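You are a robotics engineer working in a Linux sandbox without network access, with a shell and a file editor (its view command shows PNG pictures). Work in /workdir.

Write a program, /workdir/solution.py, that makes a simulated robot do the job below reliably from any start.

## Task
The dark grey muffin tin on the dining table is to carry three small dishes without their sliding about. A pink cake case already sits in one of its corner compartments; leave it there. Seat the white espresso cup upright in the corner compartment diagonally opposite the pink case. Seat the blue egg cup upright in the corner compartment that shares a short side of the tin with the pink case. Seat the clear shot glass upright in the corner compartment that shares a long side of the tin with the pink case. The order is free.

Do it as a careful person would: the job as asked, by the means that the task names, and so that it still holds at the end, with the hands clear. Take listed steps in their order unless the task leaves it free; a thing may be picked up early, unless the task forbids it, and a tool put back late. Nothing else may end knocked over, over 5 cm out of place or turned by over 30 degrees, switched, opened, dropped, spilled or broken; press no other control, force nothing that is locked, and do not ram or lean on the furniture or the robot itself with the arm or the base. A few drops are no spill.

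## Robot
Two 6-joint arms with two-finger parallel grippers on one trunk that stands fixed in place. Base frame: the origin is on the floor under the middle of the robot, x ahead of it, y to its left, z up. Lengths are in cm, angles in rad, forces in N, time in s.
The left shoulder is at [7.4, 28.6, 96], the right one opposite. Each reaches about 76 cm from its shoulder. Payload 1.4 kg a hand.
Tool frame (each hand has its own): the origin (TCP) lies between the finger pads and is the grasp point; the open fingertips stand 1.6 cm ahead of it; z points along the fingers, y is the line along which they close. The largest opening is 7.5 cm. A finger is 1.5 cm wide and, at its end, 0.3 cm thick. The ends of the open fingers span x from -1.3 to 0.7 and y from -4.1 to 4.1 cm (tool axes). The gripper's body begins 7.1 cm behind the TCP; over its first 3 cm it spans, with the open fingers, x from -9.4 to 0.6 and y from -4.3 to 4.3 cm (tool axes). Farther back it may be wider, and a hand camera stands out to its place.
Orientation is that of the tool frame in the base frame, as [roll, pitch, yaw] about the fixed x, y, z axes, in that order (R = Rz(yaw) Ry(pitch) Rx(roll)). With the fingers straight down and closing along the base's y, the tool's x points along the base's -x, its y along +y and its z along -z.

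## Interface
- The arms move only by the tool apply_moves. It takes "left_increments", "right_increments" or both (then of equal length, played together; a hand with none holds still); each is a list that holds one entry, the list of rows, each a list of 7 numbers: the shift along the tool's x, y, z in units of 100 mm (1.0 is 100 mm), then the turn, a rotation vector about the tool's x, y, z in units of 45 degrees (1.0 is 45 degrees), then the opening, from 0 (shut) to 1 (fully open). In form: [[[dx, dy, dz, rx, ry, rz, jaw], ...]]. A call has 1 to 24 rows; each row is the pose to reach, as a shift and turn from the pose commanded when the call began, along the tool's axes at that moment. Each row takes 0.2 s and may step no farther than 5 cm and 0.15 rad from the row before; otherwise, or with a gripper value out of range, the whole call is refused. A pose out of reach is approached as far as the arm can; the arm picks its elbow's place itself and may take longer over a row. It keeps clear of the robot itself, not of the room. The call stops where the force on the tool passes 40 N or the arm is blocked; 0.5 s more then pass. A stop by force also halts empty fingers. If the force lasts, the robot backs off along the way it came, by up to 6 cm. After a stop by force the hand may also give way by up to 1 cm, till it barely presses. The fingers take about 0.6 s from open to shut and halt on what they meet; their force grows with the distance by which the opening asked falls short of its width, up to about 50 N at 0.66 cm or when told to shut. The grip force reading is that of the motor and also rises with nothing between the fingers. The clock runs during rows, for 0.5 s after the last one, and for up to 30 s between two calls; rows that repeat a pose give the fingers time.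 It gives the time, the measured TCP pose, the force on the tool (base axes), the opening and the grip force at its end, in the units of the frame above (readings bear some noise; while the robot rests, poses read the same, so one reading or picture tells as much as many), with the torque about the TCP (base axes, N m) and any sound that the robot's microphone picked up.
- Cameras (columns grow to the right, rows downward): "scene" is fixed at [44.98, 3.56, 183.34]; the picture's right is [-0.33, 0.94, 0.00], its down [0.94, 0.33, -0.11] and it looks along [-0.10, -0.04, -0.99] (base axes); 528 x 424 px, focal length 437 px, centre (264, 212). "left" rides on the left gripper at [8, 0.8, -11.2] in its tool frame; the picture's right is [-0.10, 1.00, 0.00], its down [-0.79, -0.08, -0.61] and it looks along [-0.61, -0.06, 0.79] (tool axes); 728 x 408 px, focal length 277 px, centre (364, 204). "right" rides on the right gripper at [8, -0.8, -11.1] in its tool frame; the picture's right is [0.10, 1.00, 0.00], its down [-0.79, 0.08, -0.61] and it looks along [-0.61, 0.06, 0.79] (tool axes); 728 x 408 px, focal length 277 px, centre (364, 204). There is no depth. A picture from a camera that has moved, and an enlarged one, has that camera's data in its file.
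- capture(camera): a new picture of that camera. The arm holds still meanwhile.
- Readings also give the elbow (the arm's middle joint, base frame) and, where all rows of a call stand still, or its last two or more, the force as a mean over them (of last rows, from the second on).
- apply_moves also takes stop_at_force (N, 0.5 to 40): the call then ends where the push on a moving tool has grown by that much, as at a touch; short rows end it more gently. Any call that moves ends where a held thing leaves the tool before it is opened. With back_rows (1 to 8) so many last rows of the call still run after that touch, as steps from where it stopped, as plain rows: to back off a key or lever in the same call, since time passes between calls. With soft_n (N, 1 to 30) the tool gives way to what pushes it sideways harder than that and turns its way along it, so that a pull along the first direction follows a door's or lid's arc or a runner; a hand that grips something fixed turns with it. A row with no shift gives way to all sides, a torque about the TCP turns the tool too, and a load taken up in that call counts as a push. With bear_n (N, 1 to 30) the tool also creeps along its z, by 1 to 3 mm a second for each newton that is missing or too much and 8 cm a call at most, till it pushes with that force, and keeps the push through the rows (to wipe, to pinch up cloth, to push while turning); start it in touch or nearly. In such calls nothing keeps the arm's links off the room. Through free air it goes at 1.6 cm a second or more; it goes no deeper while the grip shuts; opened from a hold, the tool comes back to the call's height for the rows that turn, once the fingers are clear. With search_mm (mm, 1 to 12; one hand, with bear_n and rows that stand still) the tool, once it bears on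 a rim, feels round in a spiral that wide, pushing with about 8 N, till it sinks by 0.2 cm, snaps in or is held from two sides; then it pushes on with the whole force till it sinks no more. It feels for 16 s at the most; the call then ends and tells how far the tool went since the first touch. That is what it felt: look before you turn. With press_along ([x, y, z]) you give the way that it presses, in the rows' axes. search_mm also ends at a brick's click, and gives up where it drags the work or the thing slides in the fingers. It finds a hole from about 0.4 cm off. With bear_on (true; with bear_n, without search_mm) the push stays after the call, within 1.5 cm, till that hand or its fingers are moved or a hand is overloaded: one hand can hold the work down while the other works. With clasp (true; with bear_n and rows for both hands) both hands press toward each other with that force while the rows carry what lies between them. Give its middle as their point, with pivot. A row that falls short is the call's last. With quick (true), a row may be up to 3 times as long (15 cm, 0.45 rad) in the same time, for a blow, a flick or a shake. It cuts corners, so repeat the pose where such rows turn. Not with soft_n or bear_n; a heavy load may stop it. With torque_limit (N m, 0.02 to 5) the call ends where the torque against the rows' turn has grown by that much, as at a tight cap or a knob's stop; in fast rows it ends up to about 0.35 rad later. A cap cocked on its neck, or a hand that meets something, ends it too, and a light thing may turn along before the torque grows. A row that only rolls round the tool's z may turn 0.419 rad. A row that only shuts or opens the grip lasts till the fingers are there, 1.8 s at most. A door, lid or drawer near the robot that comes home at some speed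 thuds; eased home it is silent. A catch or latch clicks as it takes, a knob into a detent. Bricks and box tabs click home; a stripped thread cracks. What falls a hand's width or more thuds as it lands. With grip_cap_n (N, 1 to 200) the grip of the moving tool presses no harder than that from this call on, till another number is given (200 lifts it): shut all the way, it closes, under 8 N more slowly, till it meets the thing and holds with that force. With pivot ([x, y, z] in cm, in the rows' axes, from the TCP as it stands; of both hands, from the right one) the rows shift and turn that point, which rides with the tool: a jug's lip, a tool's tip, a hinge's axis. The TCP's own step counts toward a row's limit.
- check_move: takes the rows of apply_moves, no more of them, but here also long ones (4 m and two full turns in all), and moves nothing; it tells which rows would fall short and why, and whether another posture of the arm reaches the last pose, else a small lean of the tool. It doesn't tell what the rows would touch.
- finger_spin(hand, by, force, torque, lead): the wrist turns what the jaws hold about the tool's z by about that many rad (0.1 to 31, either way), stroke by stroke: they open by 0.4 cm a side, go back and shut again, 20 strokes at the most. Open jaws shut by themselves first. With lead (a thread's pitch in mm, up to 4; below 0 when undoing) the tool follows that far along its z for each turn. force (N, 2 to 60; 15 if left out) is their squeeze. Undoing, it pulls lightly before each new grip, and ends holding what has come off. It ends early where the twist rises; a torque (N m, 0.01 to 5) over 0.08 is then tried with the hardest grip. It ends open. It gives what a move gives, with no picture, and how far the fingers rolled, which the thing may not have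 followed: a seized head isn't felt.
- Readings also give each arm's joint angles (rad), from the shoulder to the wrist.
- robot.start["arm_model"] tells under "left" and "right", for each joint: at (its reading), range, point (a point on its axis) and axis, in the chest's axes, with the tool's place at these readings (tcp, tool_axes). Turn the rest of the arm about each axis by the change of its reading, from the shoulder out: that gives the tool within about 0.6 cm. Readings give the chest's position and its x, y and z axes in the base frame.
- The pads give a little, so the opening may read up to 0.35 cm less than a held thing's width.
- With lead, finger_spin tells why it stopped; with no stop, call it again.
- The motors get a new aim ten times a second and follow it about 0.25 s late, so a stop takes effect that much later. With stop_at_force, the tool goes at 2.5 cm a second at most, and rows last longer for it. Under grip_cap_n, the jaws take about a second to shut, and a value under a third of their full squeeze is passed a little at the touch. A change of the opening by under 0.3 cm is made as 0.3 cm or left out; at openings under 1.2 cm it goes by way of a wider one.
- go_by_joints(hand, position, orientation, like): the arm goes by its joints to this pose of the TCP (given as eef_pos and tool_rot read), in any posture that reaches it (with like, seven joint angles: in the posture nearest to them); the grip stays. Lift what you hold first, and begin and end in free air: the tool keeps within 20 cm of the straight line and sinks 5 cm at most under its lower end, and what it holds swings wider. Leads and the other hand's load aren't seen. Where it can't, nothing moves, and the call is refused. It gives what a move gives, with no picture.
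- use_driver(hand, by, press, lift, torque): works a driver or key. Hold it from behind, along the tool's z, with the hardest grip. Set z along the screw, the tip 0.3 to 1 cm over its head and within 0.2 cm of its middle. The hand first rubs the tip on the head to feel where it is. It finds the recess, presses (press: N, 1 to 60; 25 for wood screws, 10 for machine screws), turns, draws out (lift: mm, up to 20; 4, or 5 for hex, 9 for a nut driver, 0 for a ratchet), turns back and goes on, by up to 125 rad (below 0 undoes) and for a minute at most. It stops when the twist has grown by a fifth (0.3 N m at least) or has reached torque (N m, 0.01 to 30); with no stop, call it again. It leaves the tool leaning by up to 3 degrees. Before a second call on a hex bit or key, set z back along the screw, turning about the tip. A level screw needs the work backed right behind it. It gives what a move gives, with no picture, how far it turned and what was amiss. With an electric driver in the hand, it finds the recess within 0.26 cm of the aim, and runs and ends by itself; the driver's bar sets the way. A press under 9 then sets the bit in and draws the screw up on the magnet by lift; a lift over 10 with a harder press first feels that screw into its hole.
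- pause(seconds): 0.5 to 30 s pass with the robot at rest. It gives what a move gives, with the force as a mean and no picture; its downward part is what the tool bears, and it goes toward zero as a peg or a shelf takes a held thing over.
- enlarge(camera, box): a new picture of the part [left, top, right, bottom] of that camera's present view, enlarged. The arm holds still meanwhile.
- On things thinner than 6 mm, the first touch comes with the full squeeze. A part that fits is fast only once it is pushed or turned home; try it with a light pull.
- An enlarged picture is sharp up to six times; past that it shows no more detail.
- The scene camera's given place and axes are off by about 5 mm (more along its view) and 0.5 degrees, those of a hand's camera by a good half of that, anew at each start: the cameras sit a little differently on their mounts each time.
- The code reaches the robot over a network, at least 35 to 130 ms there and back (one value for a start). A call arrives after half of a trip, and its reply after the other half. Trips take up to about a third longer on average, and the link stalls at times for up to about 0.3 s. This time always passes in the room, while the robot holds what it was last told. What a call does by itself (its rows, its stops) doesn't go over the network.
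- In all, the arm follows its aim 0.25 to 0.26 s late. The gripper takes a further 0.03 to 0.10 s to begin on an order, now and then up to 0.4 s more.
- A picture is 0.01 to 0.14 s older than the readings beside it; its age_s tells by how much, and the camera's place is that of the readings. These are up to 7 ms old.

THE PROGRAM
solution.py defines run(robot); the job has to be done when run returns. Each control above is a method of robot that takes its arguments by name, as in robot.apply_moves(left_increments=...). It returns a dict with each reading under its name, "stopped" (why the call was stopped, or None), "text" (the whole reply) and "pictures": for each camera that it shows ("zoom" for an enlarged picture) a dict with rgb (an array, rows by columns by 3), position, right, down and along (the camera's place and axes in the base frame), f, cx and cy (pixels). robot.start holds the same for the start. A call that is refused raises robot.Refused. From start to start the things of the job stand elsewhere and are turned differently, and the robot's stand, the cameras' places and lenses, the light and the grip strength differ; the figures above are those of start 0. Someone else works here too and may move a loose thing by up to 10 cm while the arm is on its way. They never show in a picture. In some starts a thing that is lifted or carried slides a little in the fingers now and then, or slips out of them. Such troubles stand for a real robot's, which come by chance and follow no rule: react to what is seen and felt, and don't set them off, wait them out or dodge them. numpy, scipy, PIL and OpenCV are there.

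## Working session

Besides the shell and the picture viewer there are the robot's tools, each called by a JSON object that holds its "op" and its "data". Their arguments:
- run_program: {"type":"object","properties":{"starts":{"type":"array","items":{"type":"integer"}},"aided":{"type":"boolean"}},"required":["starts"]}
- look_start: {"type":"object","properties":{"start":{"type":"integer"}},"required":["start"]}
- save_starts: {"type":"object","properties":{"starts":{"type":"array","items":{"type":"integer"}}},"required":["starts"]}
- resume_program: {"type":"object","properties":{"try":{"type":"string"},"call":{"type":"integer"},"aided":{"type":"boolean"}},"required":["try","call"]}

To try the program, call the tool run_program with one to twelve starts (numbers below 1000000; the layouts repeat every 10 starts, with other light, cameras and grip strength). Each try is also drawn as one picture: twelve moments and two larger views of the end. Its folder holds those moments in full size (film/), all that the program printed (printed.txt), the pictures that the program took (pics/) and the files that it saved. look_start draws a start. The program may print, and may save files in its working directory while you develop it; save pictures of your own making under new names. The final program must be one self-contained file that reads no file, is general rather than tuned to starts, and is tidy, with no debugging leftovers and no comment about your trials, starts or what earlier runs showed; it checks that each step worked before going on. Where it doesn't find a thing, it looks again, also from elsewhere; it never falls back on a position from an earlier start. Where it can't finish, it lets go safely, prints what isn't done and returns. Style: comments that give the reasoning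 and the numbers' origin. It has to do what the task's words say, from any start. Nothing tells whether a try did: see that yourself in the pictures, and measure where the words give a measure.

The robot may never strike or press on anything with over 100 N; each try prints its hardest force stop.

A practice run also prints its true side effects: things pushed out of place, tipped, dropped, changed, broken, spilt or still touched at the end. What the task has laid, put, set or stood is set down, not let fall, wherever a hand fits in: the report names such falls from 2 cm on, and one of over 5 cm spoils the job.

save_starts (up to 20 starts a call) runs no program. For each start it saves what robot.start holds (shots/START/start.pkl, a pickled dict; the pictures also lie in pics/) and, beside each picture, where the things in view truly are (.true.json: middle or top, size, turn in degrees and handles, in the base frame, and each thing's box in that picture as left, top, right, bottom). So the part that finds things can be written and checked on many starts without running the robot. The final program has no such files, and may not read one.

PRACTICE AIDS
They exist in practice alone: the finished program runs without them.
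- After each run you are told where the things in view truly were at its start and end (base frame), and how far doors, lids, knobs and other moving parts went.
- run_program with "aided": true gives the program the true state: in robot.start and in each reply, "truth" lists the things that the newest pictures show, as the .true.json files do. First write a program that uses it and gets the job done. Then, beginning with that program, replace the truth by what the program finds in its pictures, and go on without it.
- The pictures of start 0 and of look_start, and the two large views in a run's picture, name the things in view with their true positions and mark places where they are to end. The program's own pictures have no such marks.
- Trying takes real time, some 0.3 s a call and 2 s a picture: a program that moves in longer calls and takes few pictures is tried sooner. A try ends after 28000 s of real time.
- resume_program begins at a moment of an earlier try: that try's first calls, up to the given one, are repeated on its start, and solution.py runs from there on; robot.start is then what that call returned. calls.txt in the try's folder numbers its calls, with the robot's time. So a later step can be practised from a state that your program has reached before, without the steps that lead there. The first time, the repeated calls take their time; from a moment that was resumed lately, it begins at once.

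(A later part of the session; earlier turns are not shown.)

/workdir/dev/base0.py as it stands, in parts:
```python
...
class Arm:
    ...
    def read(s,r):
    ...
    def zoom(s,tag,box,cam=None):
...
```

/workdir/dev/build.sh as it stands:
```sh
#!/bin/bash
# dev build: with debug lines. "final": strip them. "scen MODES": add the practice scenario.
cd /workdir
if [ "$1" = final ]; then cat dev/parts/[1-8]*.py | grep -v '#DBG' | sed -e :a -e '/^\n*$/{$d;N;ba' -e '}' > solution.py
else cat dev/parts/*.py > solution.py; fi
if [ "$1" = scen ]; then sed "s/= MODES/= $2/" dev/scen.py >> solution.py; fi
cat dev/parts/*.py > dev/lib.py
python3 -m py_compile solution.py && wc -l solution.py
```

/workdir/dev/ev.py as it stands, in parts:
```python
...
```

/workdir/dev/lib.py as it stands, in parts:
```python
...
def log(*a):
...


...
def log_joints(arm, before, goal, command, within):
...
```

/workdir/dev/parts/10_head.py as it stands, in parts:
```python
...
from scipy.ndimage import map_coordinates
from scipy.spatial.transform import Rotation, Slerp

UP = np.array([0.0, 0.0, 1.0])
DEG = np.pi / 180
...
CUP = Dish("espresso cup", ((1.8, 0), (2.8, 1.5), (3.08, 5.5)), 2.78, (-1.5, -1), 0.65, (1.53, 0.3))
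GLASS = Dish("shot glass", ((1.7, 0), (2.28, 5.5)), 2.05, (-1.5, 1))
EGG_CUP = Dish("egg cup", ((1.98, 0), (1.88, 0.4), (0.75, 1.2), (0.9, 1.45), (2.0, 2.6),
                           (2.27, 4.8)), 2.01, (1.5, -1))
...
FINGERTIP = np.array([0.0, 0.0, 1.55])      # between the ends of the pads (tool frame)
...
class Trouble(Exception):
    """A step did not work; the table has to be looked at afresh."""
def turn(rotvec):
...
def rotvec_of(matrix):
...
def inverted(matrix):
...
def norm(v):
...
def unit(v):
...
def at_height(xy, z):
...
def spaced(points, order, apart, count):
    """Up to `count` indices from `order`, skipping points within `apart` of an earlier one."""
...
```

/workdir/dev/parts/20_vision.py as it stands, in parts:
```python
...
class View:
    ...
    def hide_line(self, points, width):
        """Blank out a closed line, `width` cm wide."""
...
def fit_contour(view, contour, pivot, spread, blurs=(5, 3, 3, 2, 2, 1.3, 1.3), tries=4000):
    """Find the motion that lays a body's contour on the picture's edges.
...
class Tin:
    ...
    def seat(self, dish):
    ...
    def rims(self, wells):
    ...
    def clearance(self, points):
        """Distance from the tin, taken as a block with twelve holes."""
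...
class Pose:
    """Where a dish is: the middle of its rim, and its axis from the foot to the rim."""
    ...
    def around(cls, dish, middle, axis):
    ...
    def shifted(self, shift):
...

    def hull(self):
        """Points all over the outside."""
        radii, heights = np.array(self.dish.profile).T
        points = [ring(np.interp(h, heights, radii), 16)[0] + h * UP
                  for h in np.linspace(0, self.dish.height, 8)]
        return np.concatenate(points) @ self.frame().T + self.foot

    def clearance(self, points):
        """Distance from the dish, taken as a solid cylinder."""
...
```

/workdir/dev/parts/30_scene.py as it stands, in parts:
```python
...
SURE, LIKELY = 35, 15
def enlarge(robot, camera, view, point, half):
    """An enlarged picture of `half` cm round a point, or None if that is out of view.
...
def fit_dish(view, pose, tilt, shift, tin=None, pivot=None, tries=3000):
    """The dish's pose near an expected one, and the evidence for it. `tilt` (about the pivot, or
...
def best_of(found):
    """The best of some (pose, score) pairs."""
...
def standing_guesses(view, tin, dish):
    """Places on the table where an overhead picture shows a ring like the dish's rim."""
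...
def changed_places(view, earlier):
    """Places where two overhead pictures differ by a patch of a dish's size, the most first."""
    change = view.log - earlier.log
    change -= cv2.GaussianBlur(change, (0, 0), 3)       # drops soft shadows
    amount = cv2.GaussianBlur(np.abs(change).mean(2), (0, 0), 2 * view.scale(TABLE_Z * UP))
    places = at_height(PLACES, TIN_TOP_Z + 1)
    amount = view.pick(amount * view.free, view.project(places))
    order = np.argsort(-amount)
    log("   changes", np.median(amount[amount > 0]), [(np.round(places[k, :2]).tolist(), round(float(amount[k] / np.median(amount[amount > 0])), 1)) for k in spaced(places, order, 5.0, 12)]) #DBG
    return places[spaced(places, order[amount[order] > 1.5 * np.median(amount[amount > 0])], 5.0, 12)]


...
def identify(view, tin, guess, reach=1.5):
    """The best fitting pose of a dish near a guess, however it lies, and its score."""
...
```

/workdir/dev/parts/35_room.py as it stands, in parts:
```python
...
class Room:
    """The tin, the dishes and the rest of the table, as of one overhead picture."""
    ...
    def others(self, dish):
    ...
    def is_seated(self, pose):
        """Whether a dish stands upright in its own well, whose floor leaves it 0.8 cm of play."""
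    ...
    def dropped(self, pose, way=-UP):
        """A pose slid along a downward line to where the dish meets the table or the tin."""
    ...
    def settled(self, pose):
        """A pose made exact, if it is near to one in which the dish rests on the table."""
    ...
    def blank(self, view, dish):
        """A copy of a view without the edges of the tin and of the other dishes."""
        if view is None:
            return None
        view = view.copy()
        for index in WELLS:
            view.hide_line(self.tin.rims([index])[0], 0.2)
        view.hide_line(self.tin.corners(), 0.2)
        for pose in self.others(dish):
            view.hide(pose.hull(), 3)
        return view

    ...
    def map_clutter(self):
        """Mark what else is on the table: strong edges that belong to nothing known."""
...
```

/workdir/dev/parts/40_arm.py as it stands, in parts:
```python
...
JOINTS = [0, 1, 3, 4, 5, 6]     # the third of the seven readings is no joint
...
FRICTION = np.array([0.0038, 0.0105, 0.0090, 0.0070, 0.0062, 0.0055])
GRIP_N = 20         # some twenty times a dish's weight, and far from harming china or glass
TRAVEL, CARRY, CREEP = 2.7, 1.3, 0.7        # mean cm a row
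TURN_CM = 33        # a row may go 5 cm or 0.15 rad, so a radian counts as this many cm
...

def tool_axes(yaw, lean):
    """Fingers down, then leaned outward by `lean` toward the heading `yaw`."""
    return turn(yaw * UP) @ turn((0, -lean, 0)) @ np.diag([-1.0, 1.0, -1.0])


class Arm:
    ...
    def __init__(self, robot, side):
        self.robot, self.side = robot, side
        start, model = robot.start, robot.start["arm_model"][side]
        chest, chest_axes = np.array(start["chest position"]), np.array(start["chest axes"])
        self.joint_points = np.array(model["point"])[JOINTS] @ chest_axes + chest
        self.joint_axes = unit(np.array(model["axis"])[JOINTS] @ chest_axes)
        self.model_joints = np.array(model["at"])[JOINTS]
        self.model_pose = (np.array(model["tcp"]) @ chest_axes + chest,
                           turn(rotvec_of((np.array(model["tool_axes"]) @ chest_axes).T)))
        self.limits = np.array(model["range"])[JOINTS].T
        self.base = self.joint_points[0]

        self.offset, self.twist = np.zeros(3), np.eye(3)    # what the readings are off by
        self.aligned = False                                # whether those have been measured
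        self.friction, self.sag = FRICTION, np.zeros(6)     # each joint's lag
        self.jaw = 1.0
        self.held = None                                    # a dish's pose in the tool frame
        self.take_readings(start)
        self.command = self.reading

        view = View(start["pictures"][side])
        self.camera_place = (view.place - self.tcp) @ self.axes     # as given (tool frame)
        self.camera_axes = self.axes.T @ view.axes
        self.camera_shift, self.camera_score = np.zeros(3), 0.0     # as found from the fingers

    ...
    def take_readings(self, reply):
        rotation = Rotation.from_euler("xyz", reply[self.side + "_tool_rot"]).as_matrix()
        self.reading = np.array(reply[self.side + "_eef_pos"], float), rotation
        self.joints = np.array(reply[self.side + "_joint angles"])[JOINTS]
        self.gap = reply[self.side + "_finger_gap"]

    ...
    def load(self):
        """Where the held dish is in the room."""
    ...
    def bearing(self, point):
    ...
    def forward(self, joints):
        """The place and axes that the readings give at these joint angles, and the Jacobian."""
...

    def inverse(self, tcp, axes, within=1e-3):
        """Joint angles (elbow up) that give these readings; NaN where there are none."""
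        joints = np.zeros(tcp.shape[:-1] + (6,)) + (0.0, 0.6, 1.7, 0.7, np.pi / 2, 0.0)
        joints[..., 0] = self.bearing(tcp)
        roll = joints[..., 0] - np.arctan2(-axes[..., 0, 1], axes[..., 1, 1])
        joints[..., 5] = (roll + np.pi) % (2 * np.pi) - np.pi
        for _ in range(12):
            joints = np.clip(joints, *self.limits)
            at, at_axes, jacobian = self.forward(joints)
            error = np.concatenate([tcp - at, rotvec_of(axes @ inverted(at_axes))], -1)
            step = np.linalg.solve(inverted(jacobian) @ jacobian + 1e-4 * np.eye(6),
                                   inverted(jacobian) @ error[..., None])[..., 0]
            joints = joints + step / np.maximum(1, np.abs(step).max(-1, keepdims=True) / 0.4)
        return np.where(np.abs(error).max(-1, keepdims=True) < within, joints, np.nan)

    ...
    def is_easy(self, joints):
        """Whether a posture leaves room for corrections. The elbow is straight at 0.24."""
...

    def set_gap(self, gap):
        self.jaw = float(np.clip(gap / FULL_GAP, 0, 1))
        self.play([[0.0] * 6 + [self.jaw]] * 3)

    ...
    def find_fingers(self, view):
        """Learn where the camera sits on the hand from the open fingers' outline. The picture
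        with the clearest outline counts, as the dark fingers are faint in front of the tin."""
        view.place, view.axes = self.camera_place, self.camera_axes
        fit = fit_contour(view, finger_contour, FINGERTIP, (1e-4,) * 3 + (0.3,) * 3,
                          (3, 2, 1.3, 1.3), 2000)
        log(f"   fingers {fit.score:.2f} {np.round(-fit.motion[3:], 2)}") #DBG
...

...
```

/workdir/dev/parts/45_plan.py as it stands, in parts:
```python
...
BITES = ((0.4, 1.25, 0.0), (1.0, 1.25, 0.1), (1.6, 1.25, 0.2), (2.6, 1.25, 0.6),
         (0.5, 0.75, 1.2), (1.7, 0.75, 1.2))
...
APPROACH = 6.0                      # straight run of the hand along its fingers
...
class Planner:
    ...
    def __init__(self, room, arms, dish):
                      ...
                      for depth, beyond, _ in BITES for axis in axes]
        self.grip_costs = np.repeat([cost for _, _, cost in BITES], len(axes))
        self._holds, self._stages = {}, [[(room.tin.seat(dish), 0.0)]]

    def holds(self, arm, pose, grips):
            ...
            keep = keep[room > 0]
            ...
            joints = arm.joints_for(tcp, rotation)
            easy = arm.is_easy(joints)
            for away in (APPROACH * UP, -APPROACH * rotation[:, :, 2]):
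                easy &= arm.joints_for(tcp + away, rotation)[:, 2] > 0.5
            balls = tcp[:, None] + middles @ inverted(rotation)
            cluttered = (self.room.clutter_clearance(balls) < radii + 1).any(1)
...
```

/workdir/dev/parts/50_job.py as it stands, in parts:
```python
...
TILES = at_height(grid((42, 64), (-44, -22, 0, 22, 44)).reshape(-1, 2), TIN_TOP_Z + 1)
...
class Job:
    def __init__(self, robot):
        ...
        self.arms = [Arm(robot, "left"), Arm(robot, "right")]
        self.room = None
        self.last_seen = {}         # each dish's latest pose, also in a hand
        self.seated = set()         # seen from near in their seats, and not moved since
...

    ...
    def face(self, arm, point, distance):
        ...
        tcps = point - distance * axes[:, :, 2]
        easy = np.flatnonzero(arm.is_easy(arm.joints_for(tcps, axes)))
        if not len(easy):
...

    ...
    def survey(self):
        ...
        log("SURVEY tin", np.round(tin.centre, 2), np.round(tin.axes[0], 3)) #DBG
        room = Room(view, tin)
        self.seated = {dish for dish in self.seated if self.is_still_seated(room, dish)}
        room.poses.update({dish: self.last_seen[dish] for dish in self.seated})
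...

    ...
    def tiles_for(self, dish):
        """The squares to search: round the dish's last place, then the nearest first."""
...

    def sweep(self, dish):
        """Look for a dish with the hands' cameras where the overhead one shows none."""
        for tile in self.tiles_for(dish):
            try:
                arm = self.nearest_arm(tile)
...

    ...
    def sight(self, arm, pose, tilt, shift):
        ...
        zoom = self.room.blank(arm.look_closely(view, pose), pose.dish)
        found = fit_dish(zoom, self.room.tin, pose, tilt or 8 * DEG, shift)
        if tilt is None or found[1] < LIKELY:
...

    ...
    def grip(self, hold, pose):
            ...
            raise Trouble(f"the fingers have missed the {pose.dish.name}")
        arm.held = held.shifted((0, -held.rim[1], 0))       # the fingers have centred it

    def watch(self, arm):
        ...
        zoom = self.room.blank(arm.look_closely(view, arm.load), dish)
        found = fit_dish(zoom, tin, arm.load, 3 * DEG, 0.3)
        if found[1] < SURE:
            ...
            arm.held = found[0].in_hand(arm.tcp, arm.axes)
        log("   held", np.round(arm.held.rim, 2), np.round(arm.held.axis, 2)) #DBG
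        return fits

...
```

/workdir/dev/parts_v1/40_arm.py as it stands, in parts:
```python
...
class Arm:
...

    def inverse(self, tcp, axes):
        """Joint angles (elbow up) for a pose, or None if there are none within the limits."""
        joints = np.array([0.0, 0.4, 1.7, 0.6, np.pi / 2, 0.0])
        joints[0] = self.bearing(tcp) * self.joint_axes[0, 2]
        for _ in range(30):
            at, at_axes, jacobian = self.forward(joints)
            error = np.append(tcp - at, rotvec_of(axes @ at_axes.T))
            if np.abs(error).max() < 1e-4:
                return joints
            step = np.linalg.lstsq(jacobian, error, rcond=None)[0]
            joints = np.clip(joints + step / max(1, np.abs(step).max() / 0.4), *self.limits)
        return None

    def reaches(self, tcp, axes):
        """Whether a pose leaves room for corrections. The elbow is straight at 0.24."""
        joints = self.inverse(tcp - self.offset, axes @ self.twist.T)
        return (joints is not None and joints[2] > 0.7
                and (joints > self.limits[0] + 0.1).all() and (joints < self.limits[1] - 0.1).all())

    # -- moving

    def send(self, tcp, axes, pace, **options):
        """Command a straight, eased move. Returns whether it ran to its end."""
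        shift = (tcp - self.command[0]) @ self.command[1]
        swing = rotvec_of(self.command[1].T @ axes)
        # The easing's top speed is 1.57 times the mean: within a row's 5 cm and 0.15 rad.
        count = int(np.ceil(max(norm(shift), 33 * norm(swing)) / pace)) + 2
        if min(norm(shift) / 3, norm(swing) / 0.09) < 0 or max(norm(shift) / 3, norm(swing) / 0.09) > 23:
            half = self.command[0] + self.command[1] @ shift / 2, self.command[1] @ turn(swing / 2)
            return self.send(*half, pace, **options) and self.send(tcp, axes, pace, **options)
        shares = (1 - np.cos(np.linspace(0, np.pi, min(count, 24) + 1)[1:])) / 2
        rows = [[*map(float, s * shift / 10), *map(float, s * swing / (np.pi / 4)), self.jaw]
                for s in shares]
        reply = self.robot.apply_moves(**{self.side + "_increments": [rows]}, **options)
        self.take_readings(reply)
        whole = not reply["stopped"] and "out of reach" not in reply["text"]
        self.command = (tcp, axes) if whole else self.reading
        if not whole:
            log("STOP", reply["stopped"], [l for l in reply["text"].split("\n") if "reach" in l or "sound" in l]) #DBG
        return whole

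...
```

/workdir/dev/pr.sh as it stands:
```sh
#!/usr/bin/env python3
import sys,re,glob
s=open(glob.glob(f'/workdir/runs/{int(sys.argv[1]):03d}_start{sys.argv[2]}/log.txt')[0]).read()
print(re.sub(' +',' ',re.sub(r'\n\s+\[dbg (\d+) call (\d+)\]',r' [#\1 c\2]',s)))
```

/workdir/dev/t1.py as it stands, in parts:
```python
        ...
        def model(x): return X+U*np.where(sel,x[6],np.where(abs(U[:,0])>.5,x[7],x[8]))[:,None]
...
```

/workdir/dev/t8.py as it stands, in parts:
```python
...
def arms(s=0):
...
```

```bash
cd /workdir; python3 - <<'E'
p='dev/parts/10_head.py'; s=open(p).read()
s=s.replace("import Rotation, Slerp","import Rotation")
open(p,'w').write(s)

p='dev/parts/40_arm.py'; s=open(p).read()
s=s.replace('''        self.limits = np.array(model["range"])[JOINTS].T
''','''        self.low, self.high = (np.array(model["range"])[JOINTS] + (0.03, -0.03)).T
        self.low[2] = 0.45      # the elbow is straight at 0.24
''')
s=s.replace('''        self.joints = np.array(reply[self.side + "_joint angles"])[JOINTS]
''','')
i=s.index("    def inverse(self"); j=s.index("    def set_gap(")
s=s[:i]+'''    def inverse(self, tcp, axes):
        """Joint angles (elbow up) that give these readings. Where a joint is at its end, the
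        hand keeps to the place and leans instead; NaN if even that does not do."""
        joints = np.zeros(tcp.shape[:-1] + (6,)) + (0.0, 0.6, 1.7, 0.7, np.pi / 2, 0.0)
        joints[..., 0] = self.bearing(tcp)
        roll = joints[..., 0] - np.arctan2(-axes[..., 0, 1], axes[..., 1, 1])
        joints[..., 5] = np.clip((roll + np.pi) % (2 * np.pi) - np.pi, self.low[5], self.high[5])
        for _ in range(14):
            at, at_axes, jacobian = self.forward(joints)
            error = np.concatenate([tcp - at, rotvec_of(axes @ inverted(at_axes))], -1)
            step = least_squares(jacobian, error)
            stuck = np.where(step < 0, joints <= self.low, joints >= self.high)
            step = least_squares(jacobian * ~stuck[..., None, :], error)
            step /= np.maximum(1, np.abs(step).max(-1, keepdims=True) / 0.4)
            joints = np.clip(joints + step, self.low, self.high)
        near = (norm(error[..., :3]) < 0.1) & (norm(error[..., 3:]) < 0.4)
        return np.where(near[..., None], joints, np.nan)

    def joints_for(self, tcp, axes):
        return self.inverse(tcp - self.offset, axes @ self.twist.T)

    def pose_at(self, joints):
        tcp, axes, _ = self.forward(joints)
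        return tcp + self.offset, axes @ self.twist

    def leeway(self, joints):
        """How far the tightest joint is from its end."""
        return np.minimum(joints - self.low, self.high - joints).min(-1)

    # -- moving

    def play(self, rows):
        """Play rows; a call that ends early is a trouble."""
        reply = self.robot.apply_moves(**{self.side + "_increments": [rows]}, grip_cap_n=GRIP_N)
        self.take_readings(reply)
        if reply["stopped"] or "out of reach" in reply["text"]:
            self.command = self.reading
            raise Trouble(reply["stopped"] or "the arm falls short")

    def send(self, path, pace):
        """Command a smooth move through some joint angles. Rows that are worked out from joint
        angles cannot be out of reach."""
        path = np.vstack([self.inverse(*self.command), path])
        if np.isnan(path).any():
            raise Trouble("a pose is out of reach")
        path = np.linspace(path[:-1], path[1:], 10, axis=1).reshape(-1, 6)
        places, rotations, _ = self.forward(path)
        swings = norm(rotvec_of(inverted(rotations[:-1]) @ rotations[1:]))
        steps = np.maximum(norm(np.diff(places, axis=0)), TURN_CM * swings)
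        marks = np.append(0, np.cumsum(steps + 1e-6))
        # A call has up to 24 rows. It eases in and out, so its top speed is 1.57 times the mean.
        calls = int(np.ceil(marks[-1] / pace / 22))
        count = int(np.ceil(marks[-1] / pace / calls)) + 2
        ease = (1 - np.cos(np.linspace(0, np.pi, count + 1)[1:])) / 2
        for call in range(calls):
            at = (call + ease) / calls * marks[-1]
            joints = np.stack([np.interp(at, marks, column) for column in path.T], 1)
            place, rotation, _ = self.forward(joints)
            start, axes = self.command
            self.play(np.column_stack([(place - start) @ axes / 10,
                                       rotvec_of(axes.T @ rotation) / (np.pi / 4),
                                       np.full(count, self.jaw)]).tolist())
            self.command = place[-1], rotation[-1]

    def move(self, tcp, axes, pace=TRAVEL, within=None, via=()):
        """Go to a pose, directly or `via` others. With `within` (cm), correct until the
        readings are that near to it.

        Friction holds each joint back by a fixed angle, 6 mm at the tool in all, so the command
        leads the goal by that angle in the direction that the joint has to turn.
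        """
        goal = self.joints_for(tcp, axes)
        via = [self.joints_for(*pose) + self.sag for pose in via]
        for _ in range(3):
            before, commanded = self.inverse(*self.reading), self.inverse(*self.command)
            way = np.sign(goal - before) * (np.abs(goal - before) > 0.0015)
            lead = np.where(way != 0, self.sag + way * self.friction, commanded - before)
            self.send(np.clip([*via, goal + lead], self.low, self.high), pace)
            miss = norm(self.tcp - tcp)
            log(f"   move {self.side} {np.round(tcp, 1)} miss {np.round(self.tcp - tcp, 2)} gap {self.gap}") #DBG
            log_joints(self, before, goal, goal + lead, within) #DBG
            if within is None:
                return
            if miss > 1.5:
                raise Trouble("the arm is held up")
            # What a joint falls short by is mostly sag, which changes with posture and load.
            short = np.nan_to_num(goal - self.inverse(*self.reading))
            self.sag = np.clip(self.sag + 0.7 * (way != 0) * short, -0.02, 0.02)
            self.friction = np.clip(self.friction + 0.2 * way * short, FRICTION / 3, 1.5 * FRICTION)
            if miss < within:
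                return
            via, pace = [], CREEP

    def relax(self):
        """Take back the push on whatever the hand has met."""
        self.send(self.inverse(*self.reading) + self.sag, CREEP)

'''+s[j:]
s=s.replace('''def tool_axes(''','''def least_squares(matrix, wanted):
    """Solves one or many linear systems, slightly damped for where they are singular."""
    square = inverted(matrix) @ matrix + 1e-4 * np.eye(matrix.shape[-1])
    return np.linalg.solve(square, inverted(matrix) @ wanted[..., None])[..., 0]


def tool_axes(''')
s=s.replace('''        view.place, view.axes = self.camera_place, self.camera_axes
        fit = fit_contour(view, finger_contour''','''        view.place, view.axes = self.camera_place, self.camera_axes     # in the tool frame
        fit = fit_contour(view, finger_contour''')
open(p,'w').write(s)

p='dev/parts/45_plan.py'; s=open(p).read()
s=s.replace('''            easy = arm.is_easy(joints)
            for away in (APPROACH * UP, -APPROACH * rotation[:, :, 2]):
                easy &= arm.joints_for(tcp + away, rotation)[:, 2] > 0.5
''','''            easy = arm.leeway(joints) > 0.1
            for away in (4 * UP, -APPROACH * rotation[:, :, 2]):
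                easy &= arm.leeway(arm.joints_for(tcp + away, rotation)) > 0
''')
s=s.replace('''        self.grip_costs = np.repeat([cost for _, _, cost in BITES], len(axes))
''','''        # Looking along a dish's axis, the camera cannot tell how it is tilted.
        end_on = np.abs(axes @ unit(arms[0].camera_place)) > np.cos(25 * DEG)
        self.grip_costs = np.concatenate([cost + 3 * end_on for _, _, cost in BITES])
''')
open(p,'w').write(s)

p='dev/parts/50_job.py'; s=open(p).read()
s=s.replace("easy = np.flatnonzero(arm.is_easy(arm.joints_for(tcps, axes)))","easy = np.flatnonzero(arm.leeway(arm.joints_for(tcps, axes)) > 0.15)")
s=s.replace("        self.room = None\n","        self.room = self.first_view = None\n")
i=s.index("        room = Room(view, tin)\n"); j=s.index("    def sweep(")
s=s[:i]+'''        self.first_view = self.first_view or view
        room = Room(view, tin)
        self.seated = {dish for dish in self.seated if self.is_still_seated(room, dish)}
        room.poses.update({dish: self.last_seen[dish] for dish in self.seated})
        # What is found is blanked out for the rest, so the plainest dish comes first.
        for search in (self.confirm, self.search):
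            for dish in (EGG_CUP, CUP, GLASS):
                pose = None if dish in room.poses else search(room, dish)
                if pose is not None:
                    # From so far away the distance is unsure, but the dish rests on something.
                    room.poses[dish] = room.settled(room.dropped(pose, pose.middle - view.place))
        room.map_clutter()
        self.room = room
        self.last_seen.update(room.poses)

    def from_above(self, room, pose):
        return room.blank(enlarge(self.robot, "scene", room.overhead, pose.middle, 8), pose.dish)

    def is_still_seated(self, room, dish):
        """Whether later work has left a seated dish as it was."""
        pose = self.last_seen[dish]
        return room.is_seated(pose) and (dish in self.fresh or fit_dish(
            self.from_above(room, pose), pose, 1 * DEG, 0.3, room.tin)[1] > LIKELY)

    def confirm(self, room, dish):
        """The dish's pose, if it plainly is where it was last seen."""
        if dish not in self.last_seen:
            return None
        pose = self.last_seen[dish]
        pose, evidence = fit_dish(self.from_above(room, pose), pose, 2 * DEG, 0.4, room.tin)
        return pose if evidence > SURE else None

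    def search(self, room, dish):
        """The dish's likeliest pose, if any. It is sought where the table has changed since the
        start, however it may lie there, and wherever there is a ring like its rim."""
        view = room.blank(room.overhead, dish)
        found = [(None, LIKELY)]
        for place in changed_places(view, self.first_view):
            guess = Pose.around(dish, place, UP)
            found.append(identify(self.from_above(room, guess), room.tin, guess, 3.0))
        for guess in standing_guesses(view, room.tin, dish)[:4]:
            if best_of(found)[1] < SURE:
                found.append(fit_dish(self.from_above(room, guess), guess, 2 * DEG, 0.4, room.tin))
        return best_of(found)[0]

'''+s[j:]
s=s.replace('''        for tile in self.tiles_for(dish):
            try:''','''        last = self.last_seen.get(dish, self.room.tin.seat(dish)).middle
        for tile in [at_height(last, TILES[0, 2]), *TILES[np.argsort(norm(TILES - last))]]:
            try:''')
s=s.replace("found = fit_dish(zoom, self.room.tin, pose, tilt or 8 * DEG, shift)","found = fit_dish(zoom, pose, tilt or 8 * DEG, shift, self.room.tin)")
i=s.index("        found = fit_dish(zoom, tin, arm.load, 3 * DEG, 0.3)"); j=s.index('''        log("   held"''')
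s=s[:i]+'''        if zoom is None:
            return fits
        # In the tool frame: the dish can slide and swing between the pads, but not across them.
        zoom.place, zoom.axes = (zoom.place - arm.tcp) @ arm.axes, arm.axes.T @ zoom.axes
        held = arm.held.centred()
        for swing, slide, tries in ((3, 0.2, 3000), (14, 0.6, 8000)):
            seen, evidence = fit_dish(zoom, held, np.array([1, swing, 1]) * DEG,
                                      (slide, 0.04, slide), pivot=np.zeros(3), tries=tries)
            if evidence > LIKELY and seen.clearance(FINGERTIP / 2) < 0:
                arm.held = seen
                break
'''+s[j:]
s=s.replace("arm.held = held.shifted((0, -held.rim[1], 0))       # the fingers have centred it","arm.held = held.centred()")
open(p,'w').write(s)

p='dev/parts/20_vision.py'; s=open(p).read()
s=s.replace('''    def hull(self):''','''    def centred(self):
        """This pose, which is given in the tool frame, as shut fingers leave it."""
        return Pose(self.dish, self.rim * (1, 0, 1), unit(self.axis * (1, 0, 1)))

    def hull(self):''')
open(p,'w').write(s)
p='dev/parts/35_room.py'; s=open(p).read()
s=s.replace('''            view.hide_line(self.tin.rims([index])[0], 0.2)
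''','''            view.hide_line(self.tin.rims([index])[0], 0.2)
''')
open(p,'w').write(s)
p='dev/parts/30_scene.py'; s=open(p).read()
s=s.replace('''    return places[spaced(places, order[amount[order] > 1.5 * np.median(amount[amount > 0])], 5.0, 12)]''','''    return places[spaced(places, order[amount[order] > 1.5 * np.median(amount[amount > 0])], 6.0, 5)]''')
s=s.replace('''    change = view.log - earlier.log
''','''    if view.rgb is earlier.rgb:
        return []
    change = view.log - earlier.log
''')
open(p,'w').write(s)
E
dev/build.sh scen "['table']"; cat > /tmp/t.py <<'E'
import sys; sys.path.insert(0,'/workdir/dev')
from t8 import *
a=arms(0)[1]; rng=np.random.default_rng(0)
q=rng.uniform((-0.8,0,0.5,-1.5,0.7,-2.0),(1.2,1.6,2.3,1.5,2.4,2.0),(9000,6))
p,Rm,_=a.forward(q); k=(Rm[:,2,2]<-np.cos(65*DEG))&(p[:,2]>77)&(p[:,2]<95)&(norm((p-a.base)[:,:2])>25)
t=time.time(); j=a.inverse(p[k],Rm[k]); print(k.sum(),time.time()-t,np.isnan(j[:,0]).mean(),np.nanmax(np.abs(j-q[k])))
j=a.inverse(p[k]+8*UP,Rm[k]); pp,RR,_=a.forward(np.nan_to_num(j)); e=norm(rotvec_of(RR@inverted(Rm[k])))
ok=~np.isnan(j[:,0]); print(np.isnan(j[:,0]).mean(), (e[ok]>0.01).mean(), ((e>0.01)&(a.leeway(j)>0)).sum(), np.percentile(e[ok],[90,99]))
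print(np.round(q[k][~ok][:10],2))
E
python3 /tmp/t.py
```

```text
1729 solution.py
1243 0.055976152420043945 0.0 1.532107773982716e-14
0.012067578439259855 0.23615635179153094 0 [0.08035652 0.2000965 ]
[[ 0.12  1.32  0.52  1.27  2.36 -1.4 ]
 [ 0.38  1.08  0.51  1.26  0.99  0.64]
 [-0.43  1.01  0.79  1.17  1.7   0.64]
 [-0.29  1.08  0.74  1.03  1.09  0.37]
 [ 0.67  1.22  0.74  1.24  2.01 -0.43]
 [ 0.22  1.19  0.64  1.16  1.19  0.85]
 [ 0.92  0.88  0.95  1.15  1.82  0.41]
 [-0.23  1.17  0.66  1.1   2.12 -0.42]
 [ 0.24  1.    0.83  1.13  1.4   0.5 ]
 [-0.16  0.92  0.8   1.16  1.43  1.62]]
```

{"op": "run_program", "data": {"starts": [3,4], "aided": true}}

```text
start 3: the program ran to its end; ended at 386 s after 352 calls; force stops 0; side effects: none; picture: runs/016_start3/film.png
truly, at the start (base frame, cm): espresso cup middle [50.4, -28.3, 78.8], turned 94.0 degrees; muffin tin top [57.3, -17.0, 76.5], turned -90.0 degrees; egg cup middle [43.2, 24.0, 78.4], turned -103.0 degrees; muffin tin top [57.3, 7.0, 76.5], turned -90.0 degrees; shot glass middle [36.9, -27.9, 78.8], turned -173.0 degrees; muffin tin top [40.7, -17.0, 76.4], turned -90.0 degrees; cake case middle [40.7, 7.0, 78.1], turned -90.0 degrees; muffin tin middle [49.0, -5.0, 77.7], turned -90.0 degrees
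truly, at the end (base frame, cm): espresso cup middle [57.3, -16.9, 79.9], turned 168.0 degrees; muffin tin top [57.3, -17.0, 76.5], turned -90.0 degrees; egg cup middle [57.1, 7.0, 78.9], turned -86.0 degrees; muffin tin top [57.3, 7.0, 76.5], turned -90.0 degrees; shot glass middle [40.2, -17.0, 79.2], turned -84.0 degrees; muffin tin top [40.7, -17.0, 76.4], turned -90.0 degrees
Starting afresh, as SCEN let go.
Starting afresh, as SCEN let go.
Starting afresh, as SCEN let go.
Starting afresh, as the shot glass is not where it was.
Starting afresh, as the shot glass is not where it was.
Starting afresh, as the shot glass is not where it was.
Starting afresh, as the shot glass is not where it was.
Starting afresh, as the shot glass is not where it was.
Not done: the shot glass was not seen upright in its compartment.

start 4: the program ran to its end; ended at 969 s after 844 calls; force stops 0; side effects: shot glass tipped; picture: runs/016_start4/film.png
truly, at the start (base frame, cm): espresso cup middle [46.0, -28.2, 78.8], turned 49.0 degrees; muffin tin top [52.3, -17.0, 76.5], turned -90.0 degrees; egg cup middle [48.7, 32.4, 78.4], turned 135.0 degrees; muffin tin top [52.3, 7.0, 76.5], turned -90.0 degrees; shot glass middle [32.9, -30.1, 78.8], turned -16.0 degrees; muffin tin top [35.7, -17.0, 76.4], turned -90.0 degrees; cake case middle [35.7, 7.0, 78.1], turned -90.0 degrees; muffin tin middle [44.0, -5.0, 77.7], turned -90.0 degrees; table runner middle [68.0, 22.8, 75.0], its own corners [[52.6, 120.8, 76.1], [52.8, -58.2, 58.0], [82.4, -58.3, 56.3], [82.5, 119.7, 76.1]], 96% lying open; lemon middle [65.5, 33.5, 79.8], turned -93.0 degrees
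truly, at the end (base frame, cm): espresso cup middle [52.7, -16.8, 79.9], turned -27.0 degrees; muffin tin top [52.7, -16.8, 76.5], turned -89.0 degrees; egg cup middle [52.5, 7.3, 78.9], turned -70.0 degrees; muffin tin top [52.3, 7.2, 76.5], turned -89.0 degrees; shot glass middle [50.9, -44.5, 77.9], turned -30.0 degrees; muffin tin top [36.1, -17.1, 76.4], turned -89.0 degrees
Starting afresh, as the espresso cup is not where it was.
Starting afresh, as SCEN let go.
Starting afresh, as SCEN let go.
Starting afresh, as SCEN let go.
Starting afresh, as the tin is not where it was.
Starting afresh, as the espresso cup is not where it was.
Starting afresh, as the hand does not settle on its place.
Starting afresh, as the shot glass is not to be found.
Starting afresh, as the shot glass is not to be found.
Starting afresh, as the shot glass is not to be found.
Not done: the shot glass was not seen upright in its compartment.
```

```bash
cd /workdir; cat > dev/pq.sh <<'E'
#!/bin/bash
# compact log without weak fits
/workdir/dev/pr.sh $1 $2 | grep -v "align\|fingers\|cake case" | grep -v "fit .* E-\|fit .* E[0-9] " | sed 's/col \[[^]]*\] //; s/moved \[[^]]*\] //; s/shot glass/G/; s/espresso cup/C/; s/egg cup/Egg/' | cut -c1-200
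E
chmod +x dev/pq.sh; dev/ev.py 16 | sed 's/\[[a-z ]* \[[^]]*\]\/[0-9]*->/[/g'; dev/pq.sh 16 3 | grep -m1 "TROUBLE the G" -B25 -A40
```

```text
== 016_start3
A:espresso gap 6.1 <SCEN table espresso cup at [ 51.  -26.5  79.6] tilt 32 way 75> [[49.7, -27.7, 81.3]/18 c25] [[50.4, -26.2, 81.0]/31 c26] [[50.0, -27.8, 78.8]/0 c28] <TROUBLE SCEN let go> A:shot gap 4.4 <SCEN table shot glass at [ 39.3 -27.6  79.5] tilt 30 way 90> [[36.9, -28.3, 81.4]/14 c65] [[38.6, -27.3, 80.1]/29 c66] [[38.3, -28.7, 78.8]/0 c68] <TROUBLE SCEN let go> A:egg gap 4.46 <SCEN table egg cup at [45.7 21.9 79.4] tilt 33 way 10> [[44.7, 22.2, 79.7]/33 c103] [[41.9, 21.2, 78.4]/0 c105] <TROUBLE SCEN let go> A:espresso gap 6.02 A:shot gap 4.42 A:shot <TROUBLE the shot glass is not where it was> A:egg gap 4.46 A:shot <TROUBLE the shot glass is not where it was> A:shot <TROUBLE the shot glass is not where it was> A:shot <TROUBLE the shot glass is not where it was> A:shot <TROUBLE the shot glass is not where it was> | END {'espresso': 1}
== 016_start4
A:espresso [[45.1, -34.0, 78.8]/0 c15] [[44.6, -38.0, 78.8]/0 c16] <TROUBLE the espresso cup is not where it was> A:shot gap 4.47 <SCEN table shot glass at [ 34.2 -32.3  79.5] tilt 38 way 97> [[32.5, -30.0, 81.9]/18 c55] [[33.7, -31.4, 80.2]/37 c56] [[35.4, -29.0, 78.0]/84 c58] <TROUBLE SCEN let go> A:egg gap 4.44 <SCEN table egg cup at [49.7 30.5 79.4] tilt 33 way 96> [[46.0, 31.3, 82.2]/15 c92] [[46.4, 30.0, 80.9]/26 c93] [[49.7, 30.7, 80.3]/31 c94] [[49.7, 27.8, 78.4]/0 c96] <TROUBLE SCEN let go> A:espresso gap 6.09 <SCEN table espresso cup at [ 44.9 -36.8  79.6] tilt 42 way 112> [[43.9, -37.0, 80.9]/20 c127] [[44.5, -36.4, 79.9]/40 c128] [[44.4, -33.8, 78.9]/86 c130] <TROUBLE SCEN let go> A:shot gap 4.44 A:shot gap 4.44 [[49.4, -30.7, 84.1]/48 c219] [[35.2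, -17.7, 83.5]/6 c220] [[49.7, -30.2, 84.5]/46 c224] [[51.3, -44.4, 83.4]/84 c225] <TROUBLE the tin is not where it was> A:egg gap 4.44 A:espresso gap 5.82 [[46.6, -29.2, 82.3]/63 c326] [[50.3, -23.5, 83.5]/33 c327] [[52.1, -17.3, 83.3]/1 c328] <TROUBLE the espresso cup is not where it was> A:shot <TROUBLE the hand does not settle on its place> A:espresso A:shot <TROUBLE the shot glass is not to be found> A:shot <TROUBLE the shot glass is not to be found> A:shot <TROUBLE the shot glass is not to be found> | END {'espresso': 2, 'shot': 85}
 held [-0.35 0.02 0.07] [-0.03 -0.02 -1. ]
 TRUTH G [40.5, -17.1, 80.4] tilt 0 c205
 move right [ 41. -17.4 83.1] miss [-0. 0.03 -0.01] gap 4.42
 fit G E22 0.60 n88 at [-0.49 -0.06 3.05] tilt 179 hd 104 [#130 c207]
 held [-0.5 -0.01 0.3 ] [-0. 0.02 -1. ]
 TRUTH G [40.1, -17.0, 79.4] tilt 0 c208
 move right [ 40.7 -17.3 82. ] miss [-0.07 0.04 0.04] gap 4.42
 fit G E27 0.68 n83 at [-0.31 0.09 2.88] tilt 178 hd -141 [#132 c210]
 held [-0.38 0.03 0.13] [-0.03 -0.02 -1. ]
 down [-0.36 0.12 0.04]
 TRUTH G [40.2, -17.0, 79.2] tilt 0 c212
 move right [ 40.6 -17.3 88.1] miss [-0.14 -0.09 0.04] gap 6.02
 fit G E31 0.65 n102 at [ 40.54 -17.52 79.16] tilt 5 hd 51 [#134 c216]
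 move right [ 23.3 -50.7 98. ] miss [ 0.11 -0.08 0.25] gap 7.5
SURVEY tin [49.55 -5.33 79.35] [0.005 1. 0. ]
 fit C E85 0.89 n159 at [ 57.79 -17.23 80.57] tilt 1 hd 154 [#135 c219]
 fit Egg E64 0.94 n110 at [42.63 20.9 78.86] tilt 0 hd 128 [#136 c220]
 fit G E35 0.75 n88 at [ 40.5 -17.5 79.13] tilt 5 hd 54 [#137 c221]
 changes 0.003805298 [([37.0, -28.0], 50.8), ([43.0, 24.0], 33.6), ([61.0, -15.0], 32.0), ([55.0, -15.0], 29.1), ([55.0, -20.0], 25.6), ([50.0, -27.0], 22.3), ([61.0, -20.0], 22.3), ([41.0, -17.0], 18
 fit G E25 0.60 n100 at [57.4 -9.85 80.24] tilt 26 hd 83 [#138 c224]
 fit G E18 0.55 n91 at [ 50.81 -16.66 79.91] tilt 26 hd 154 [#139 c225]
 fit G E27 0.65 n89 at [ 50.32 -16.72 80.11] tilt 21 hd 137 [#140 c225]
 fit G E20 0.56 n92 at [ 50.74 -16.03 80.52] tilt 22 hd 176 [#141 c225]
ADVANCE G
 move right [ 48.5 -17.3 90.7] miss [-0.21 0.01 0.07] gap 7.5
TROUBLE the G is not where it was
 move right [ 23.3 -50.7 98. ] miss [ 0.22 -0.22 0.25] gap 7.5
SURVEY tin [49.55 -5.33 79.35] [0.005 1. 0. ]
 fit C E87 0.89 n160 at [ 57.79 -17.23 80.58] tilt 1 hd 154 [#149 c236]
 fit Egg E64 0.93 n110 at [42.63 20.9 78.89] tilt 0 hd 130 [#150 c237]
 fit G E32 0.65 n106 at [ 50.18 -16.89 79.81] tilt 21 hd 126 [#151 c238]
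 changes 0.003770715 [([37.0, -28.0], 51.3), ([43.0, 24.0], 33.9), ([61.0, -15.0], 32.3), ([55.0, -15.0], 29.4), ([55.0, -20.0], 25.9), ([50.0, -27.0], 22.6), ([61.0, -20.0], 22.5), ([41.0, -17.0], 19
 fit G E19 0.57 n86 at [ 50.87 -16.35 80.49] tilt 27 hd 164 [#152 c242]
 fit G E28 0.66 n89 at [ 50.33 -16.85 79.61] tilt 23 hd 137 [#153 c242]
 fit G E22 0.59 n93 at [ 50.37 -16.19 80.15] tilt 17 hd 172 [#154 c242]
 fit G E16 0.65 n55 at [ 50.11 -16.24 80.88] tilt 158 hd -134 [#155 c242]
ADVANCE Egg
 move left [40.7 21.5 89.2] miss [-0.01 0.17 -0.1 ] gap 7.46
 fit Egg E73 0.92 n128 at [42.63 20.92 78.51] tilt 0 hd 36 [#162 c250]
 PLAN stage 0 cost 1.2 goal [57.9 6.6 78.8] tilt 0 left grip [-0.2 0. -0. ] pitch 30 z [ 0.48 -0.13 -0.87] y [0.26 0.97 0. ] gap 6.0
 move left [39.6 21.7 85.9] miss [-0.11 0.16 -0.06] gap 7.46
 fit Egg E63 0.88 n120 at [42.76 20.8 78.39] tilt 0 hd 30 [#164 c254]
 grip error [ 0.11 0.12 -6.53]
 move left [41.2 21.2 83.2] miss [ 0.03 0.19 -0.04] gap 5.95
 fit Egg E55 0.83 n115 at [42.72 20.75 78.41] tilt 0 hd 18 [#166 c257]
 grip error [ 0.03 0.05 -2.97]
 move left [42.6 20.8 80.7] miss [-0.06 -0.04 -0. ] gap 5.95
 fit Egg E48 0.81 n104 at [42.72 20.74 78.39] tilt 0 hd 23 [#168 c260]
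 grip error [ 0.04 -0.05 -0.06]
 TRUTH Egg [41.9, 21.1, 78.4] tilt 0 c261
 gap 4.46
 PLAN stage 0 cost 0.7 goal [57.9 6.6 78.8] tilt 0 left grip [-0.2 0. 0. ] pitch 30 z [ 0.43 -0.25 -0.86] y [0.5 0.87 0. ] gap 6.0
 TRUTH Egg [41.8, 21.1, 83.3] tilt 0 c262
 move left [42.7 20.6 85.6] miss [0. 0.05 0.04] gap 4.46
 fit Egg E31 0.74 n80 at [1.16 0. 2.01] tilt 149 hd -179 [#170 c264]
 held [-0.06 -0.01 -0.05] [-0.51 -0.01 -0.86]
 PLAN stage 0 cost 0.7 goal [57.9 6.6 78.8] tilt 0 left grip [-0.1 -0. -0.1] pitch 31 z [ 0.44 -0.26 -0.86] y [ 0.49 0.87 -0.01] gap 6.0
 TRUTH Egg [56.9, 7.4, 82.9] tilt 1 c265
 move left [57.9 6.6 85.6] miss [-0.13 0.04 -0.21] gap 4.46
 fit Egg E37 0.81 n81 at [1.19 0.01 1.96] tilt 149 hd -179 [#172 c267]
 held [-0.03 -0.01 -0.1 ] [-0.51 -0.01 -0.86]
 TRUTH Egg [56.9, 7.1, 82.1] tilt 0 c268
 move left [57.9 6.6 84.8] miss [-0.35 0.15 -0.36] gap 4.46
 TRUTH Egg [57.5, 6.9, 82.4] tilt 1 c269
 move left [57.9 6.6 84.8] miss [ 0.26 -0.04 -0.02] gap 4.46
 fit Egg E36 0.82 n77 at [1.2 0.01 1.96] tilt 149 hd -179 [#174 c271]
```

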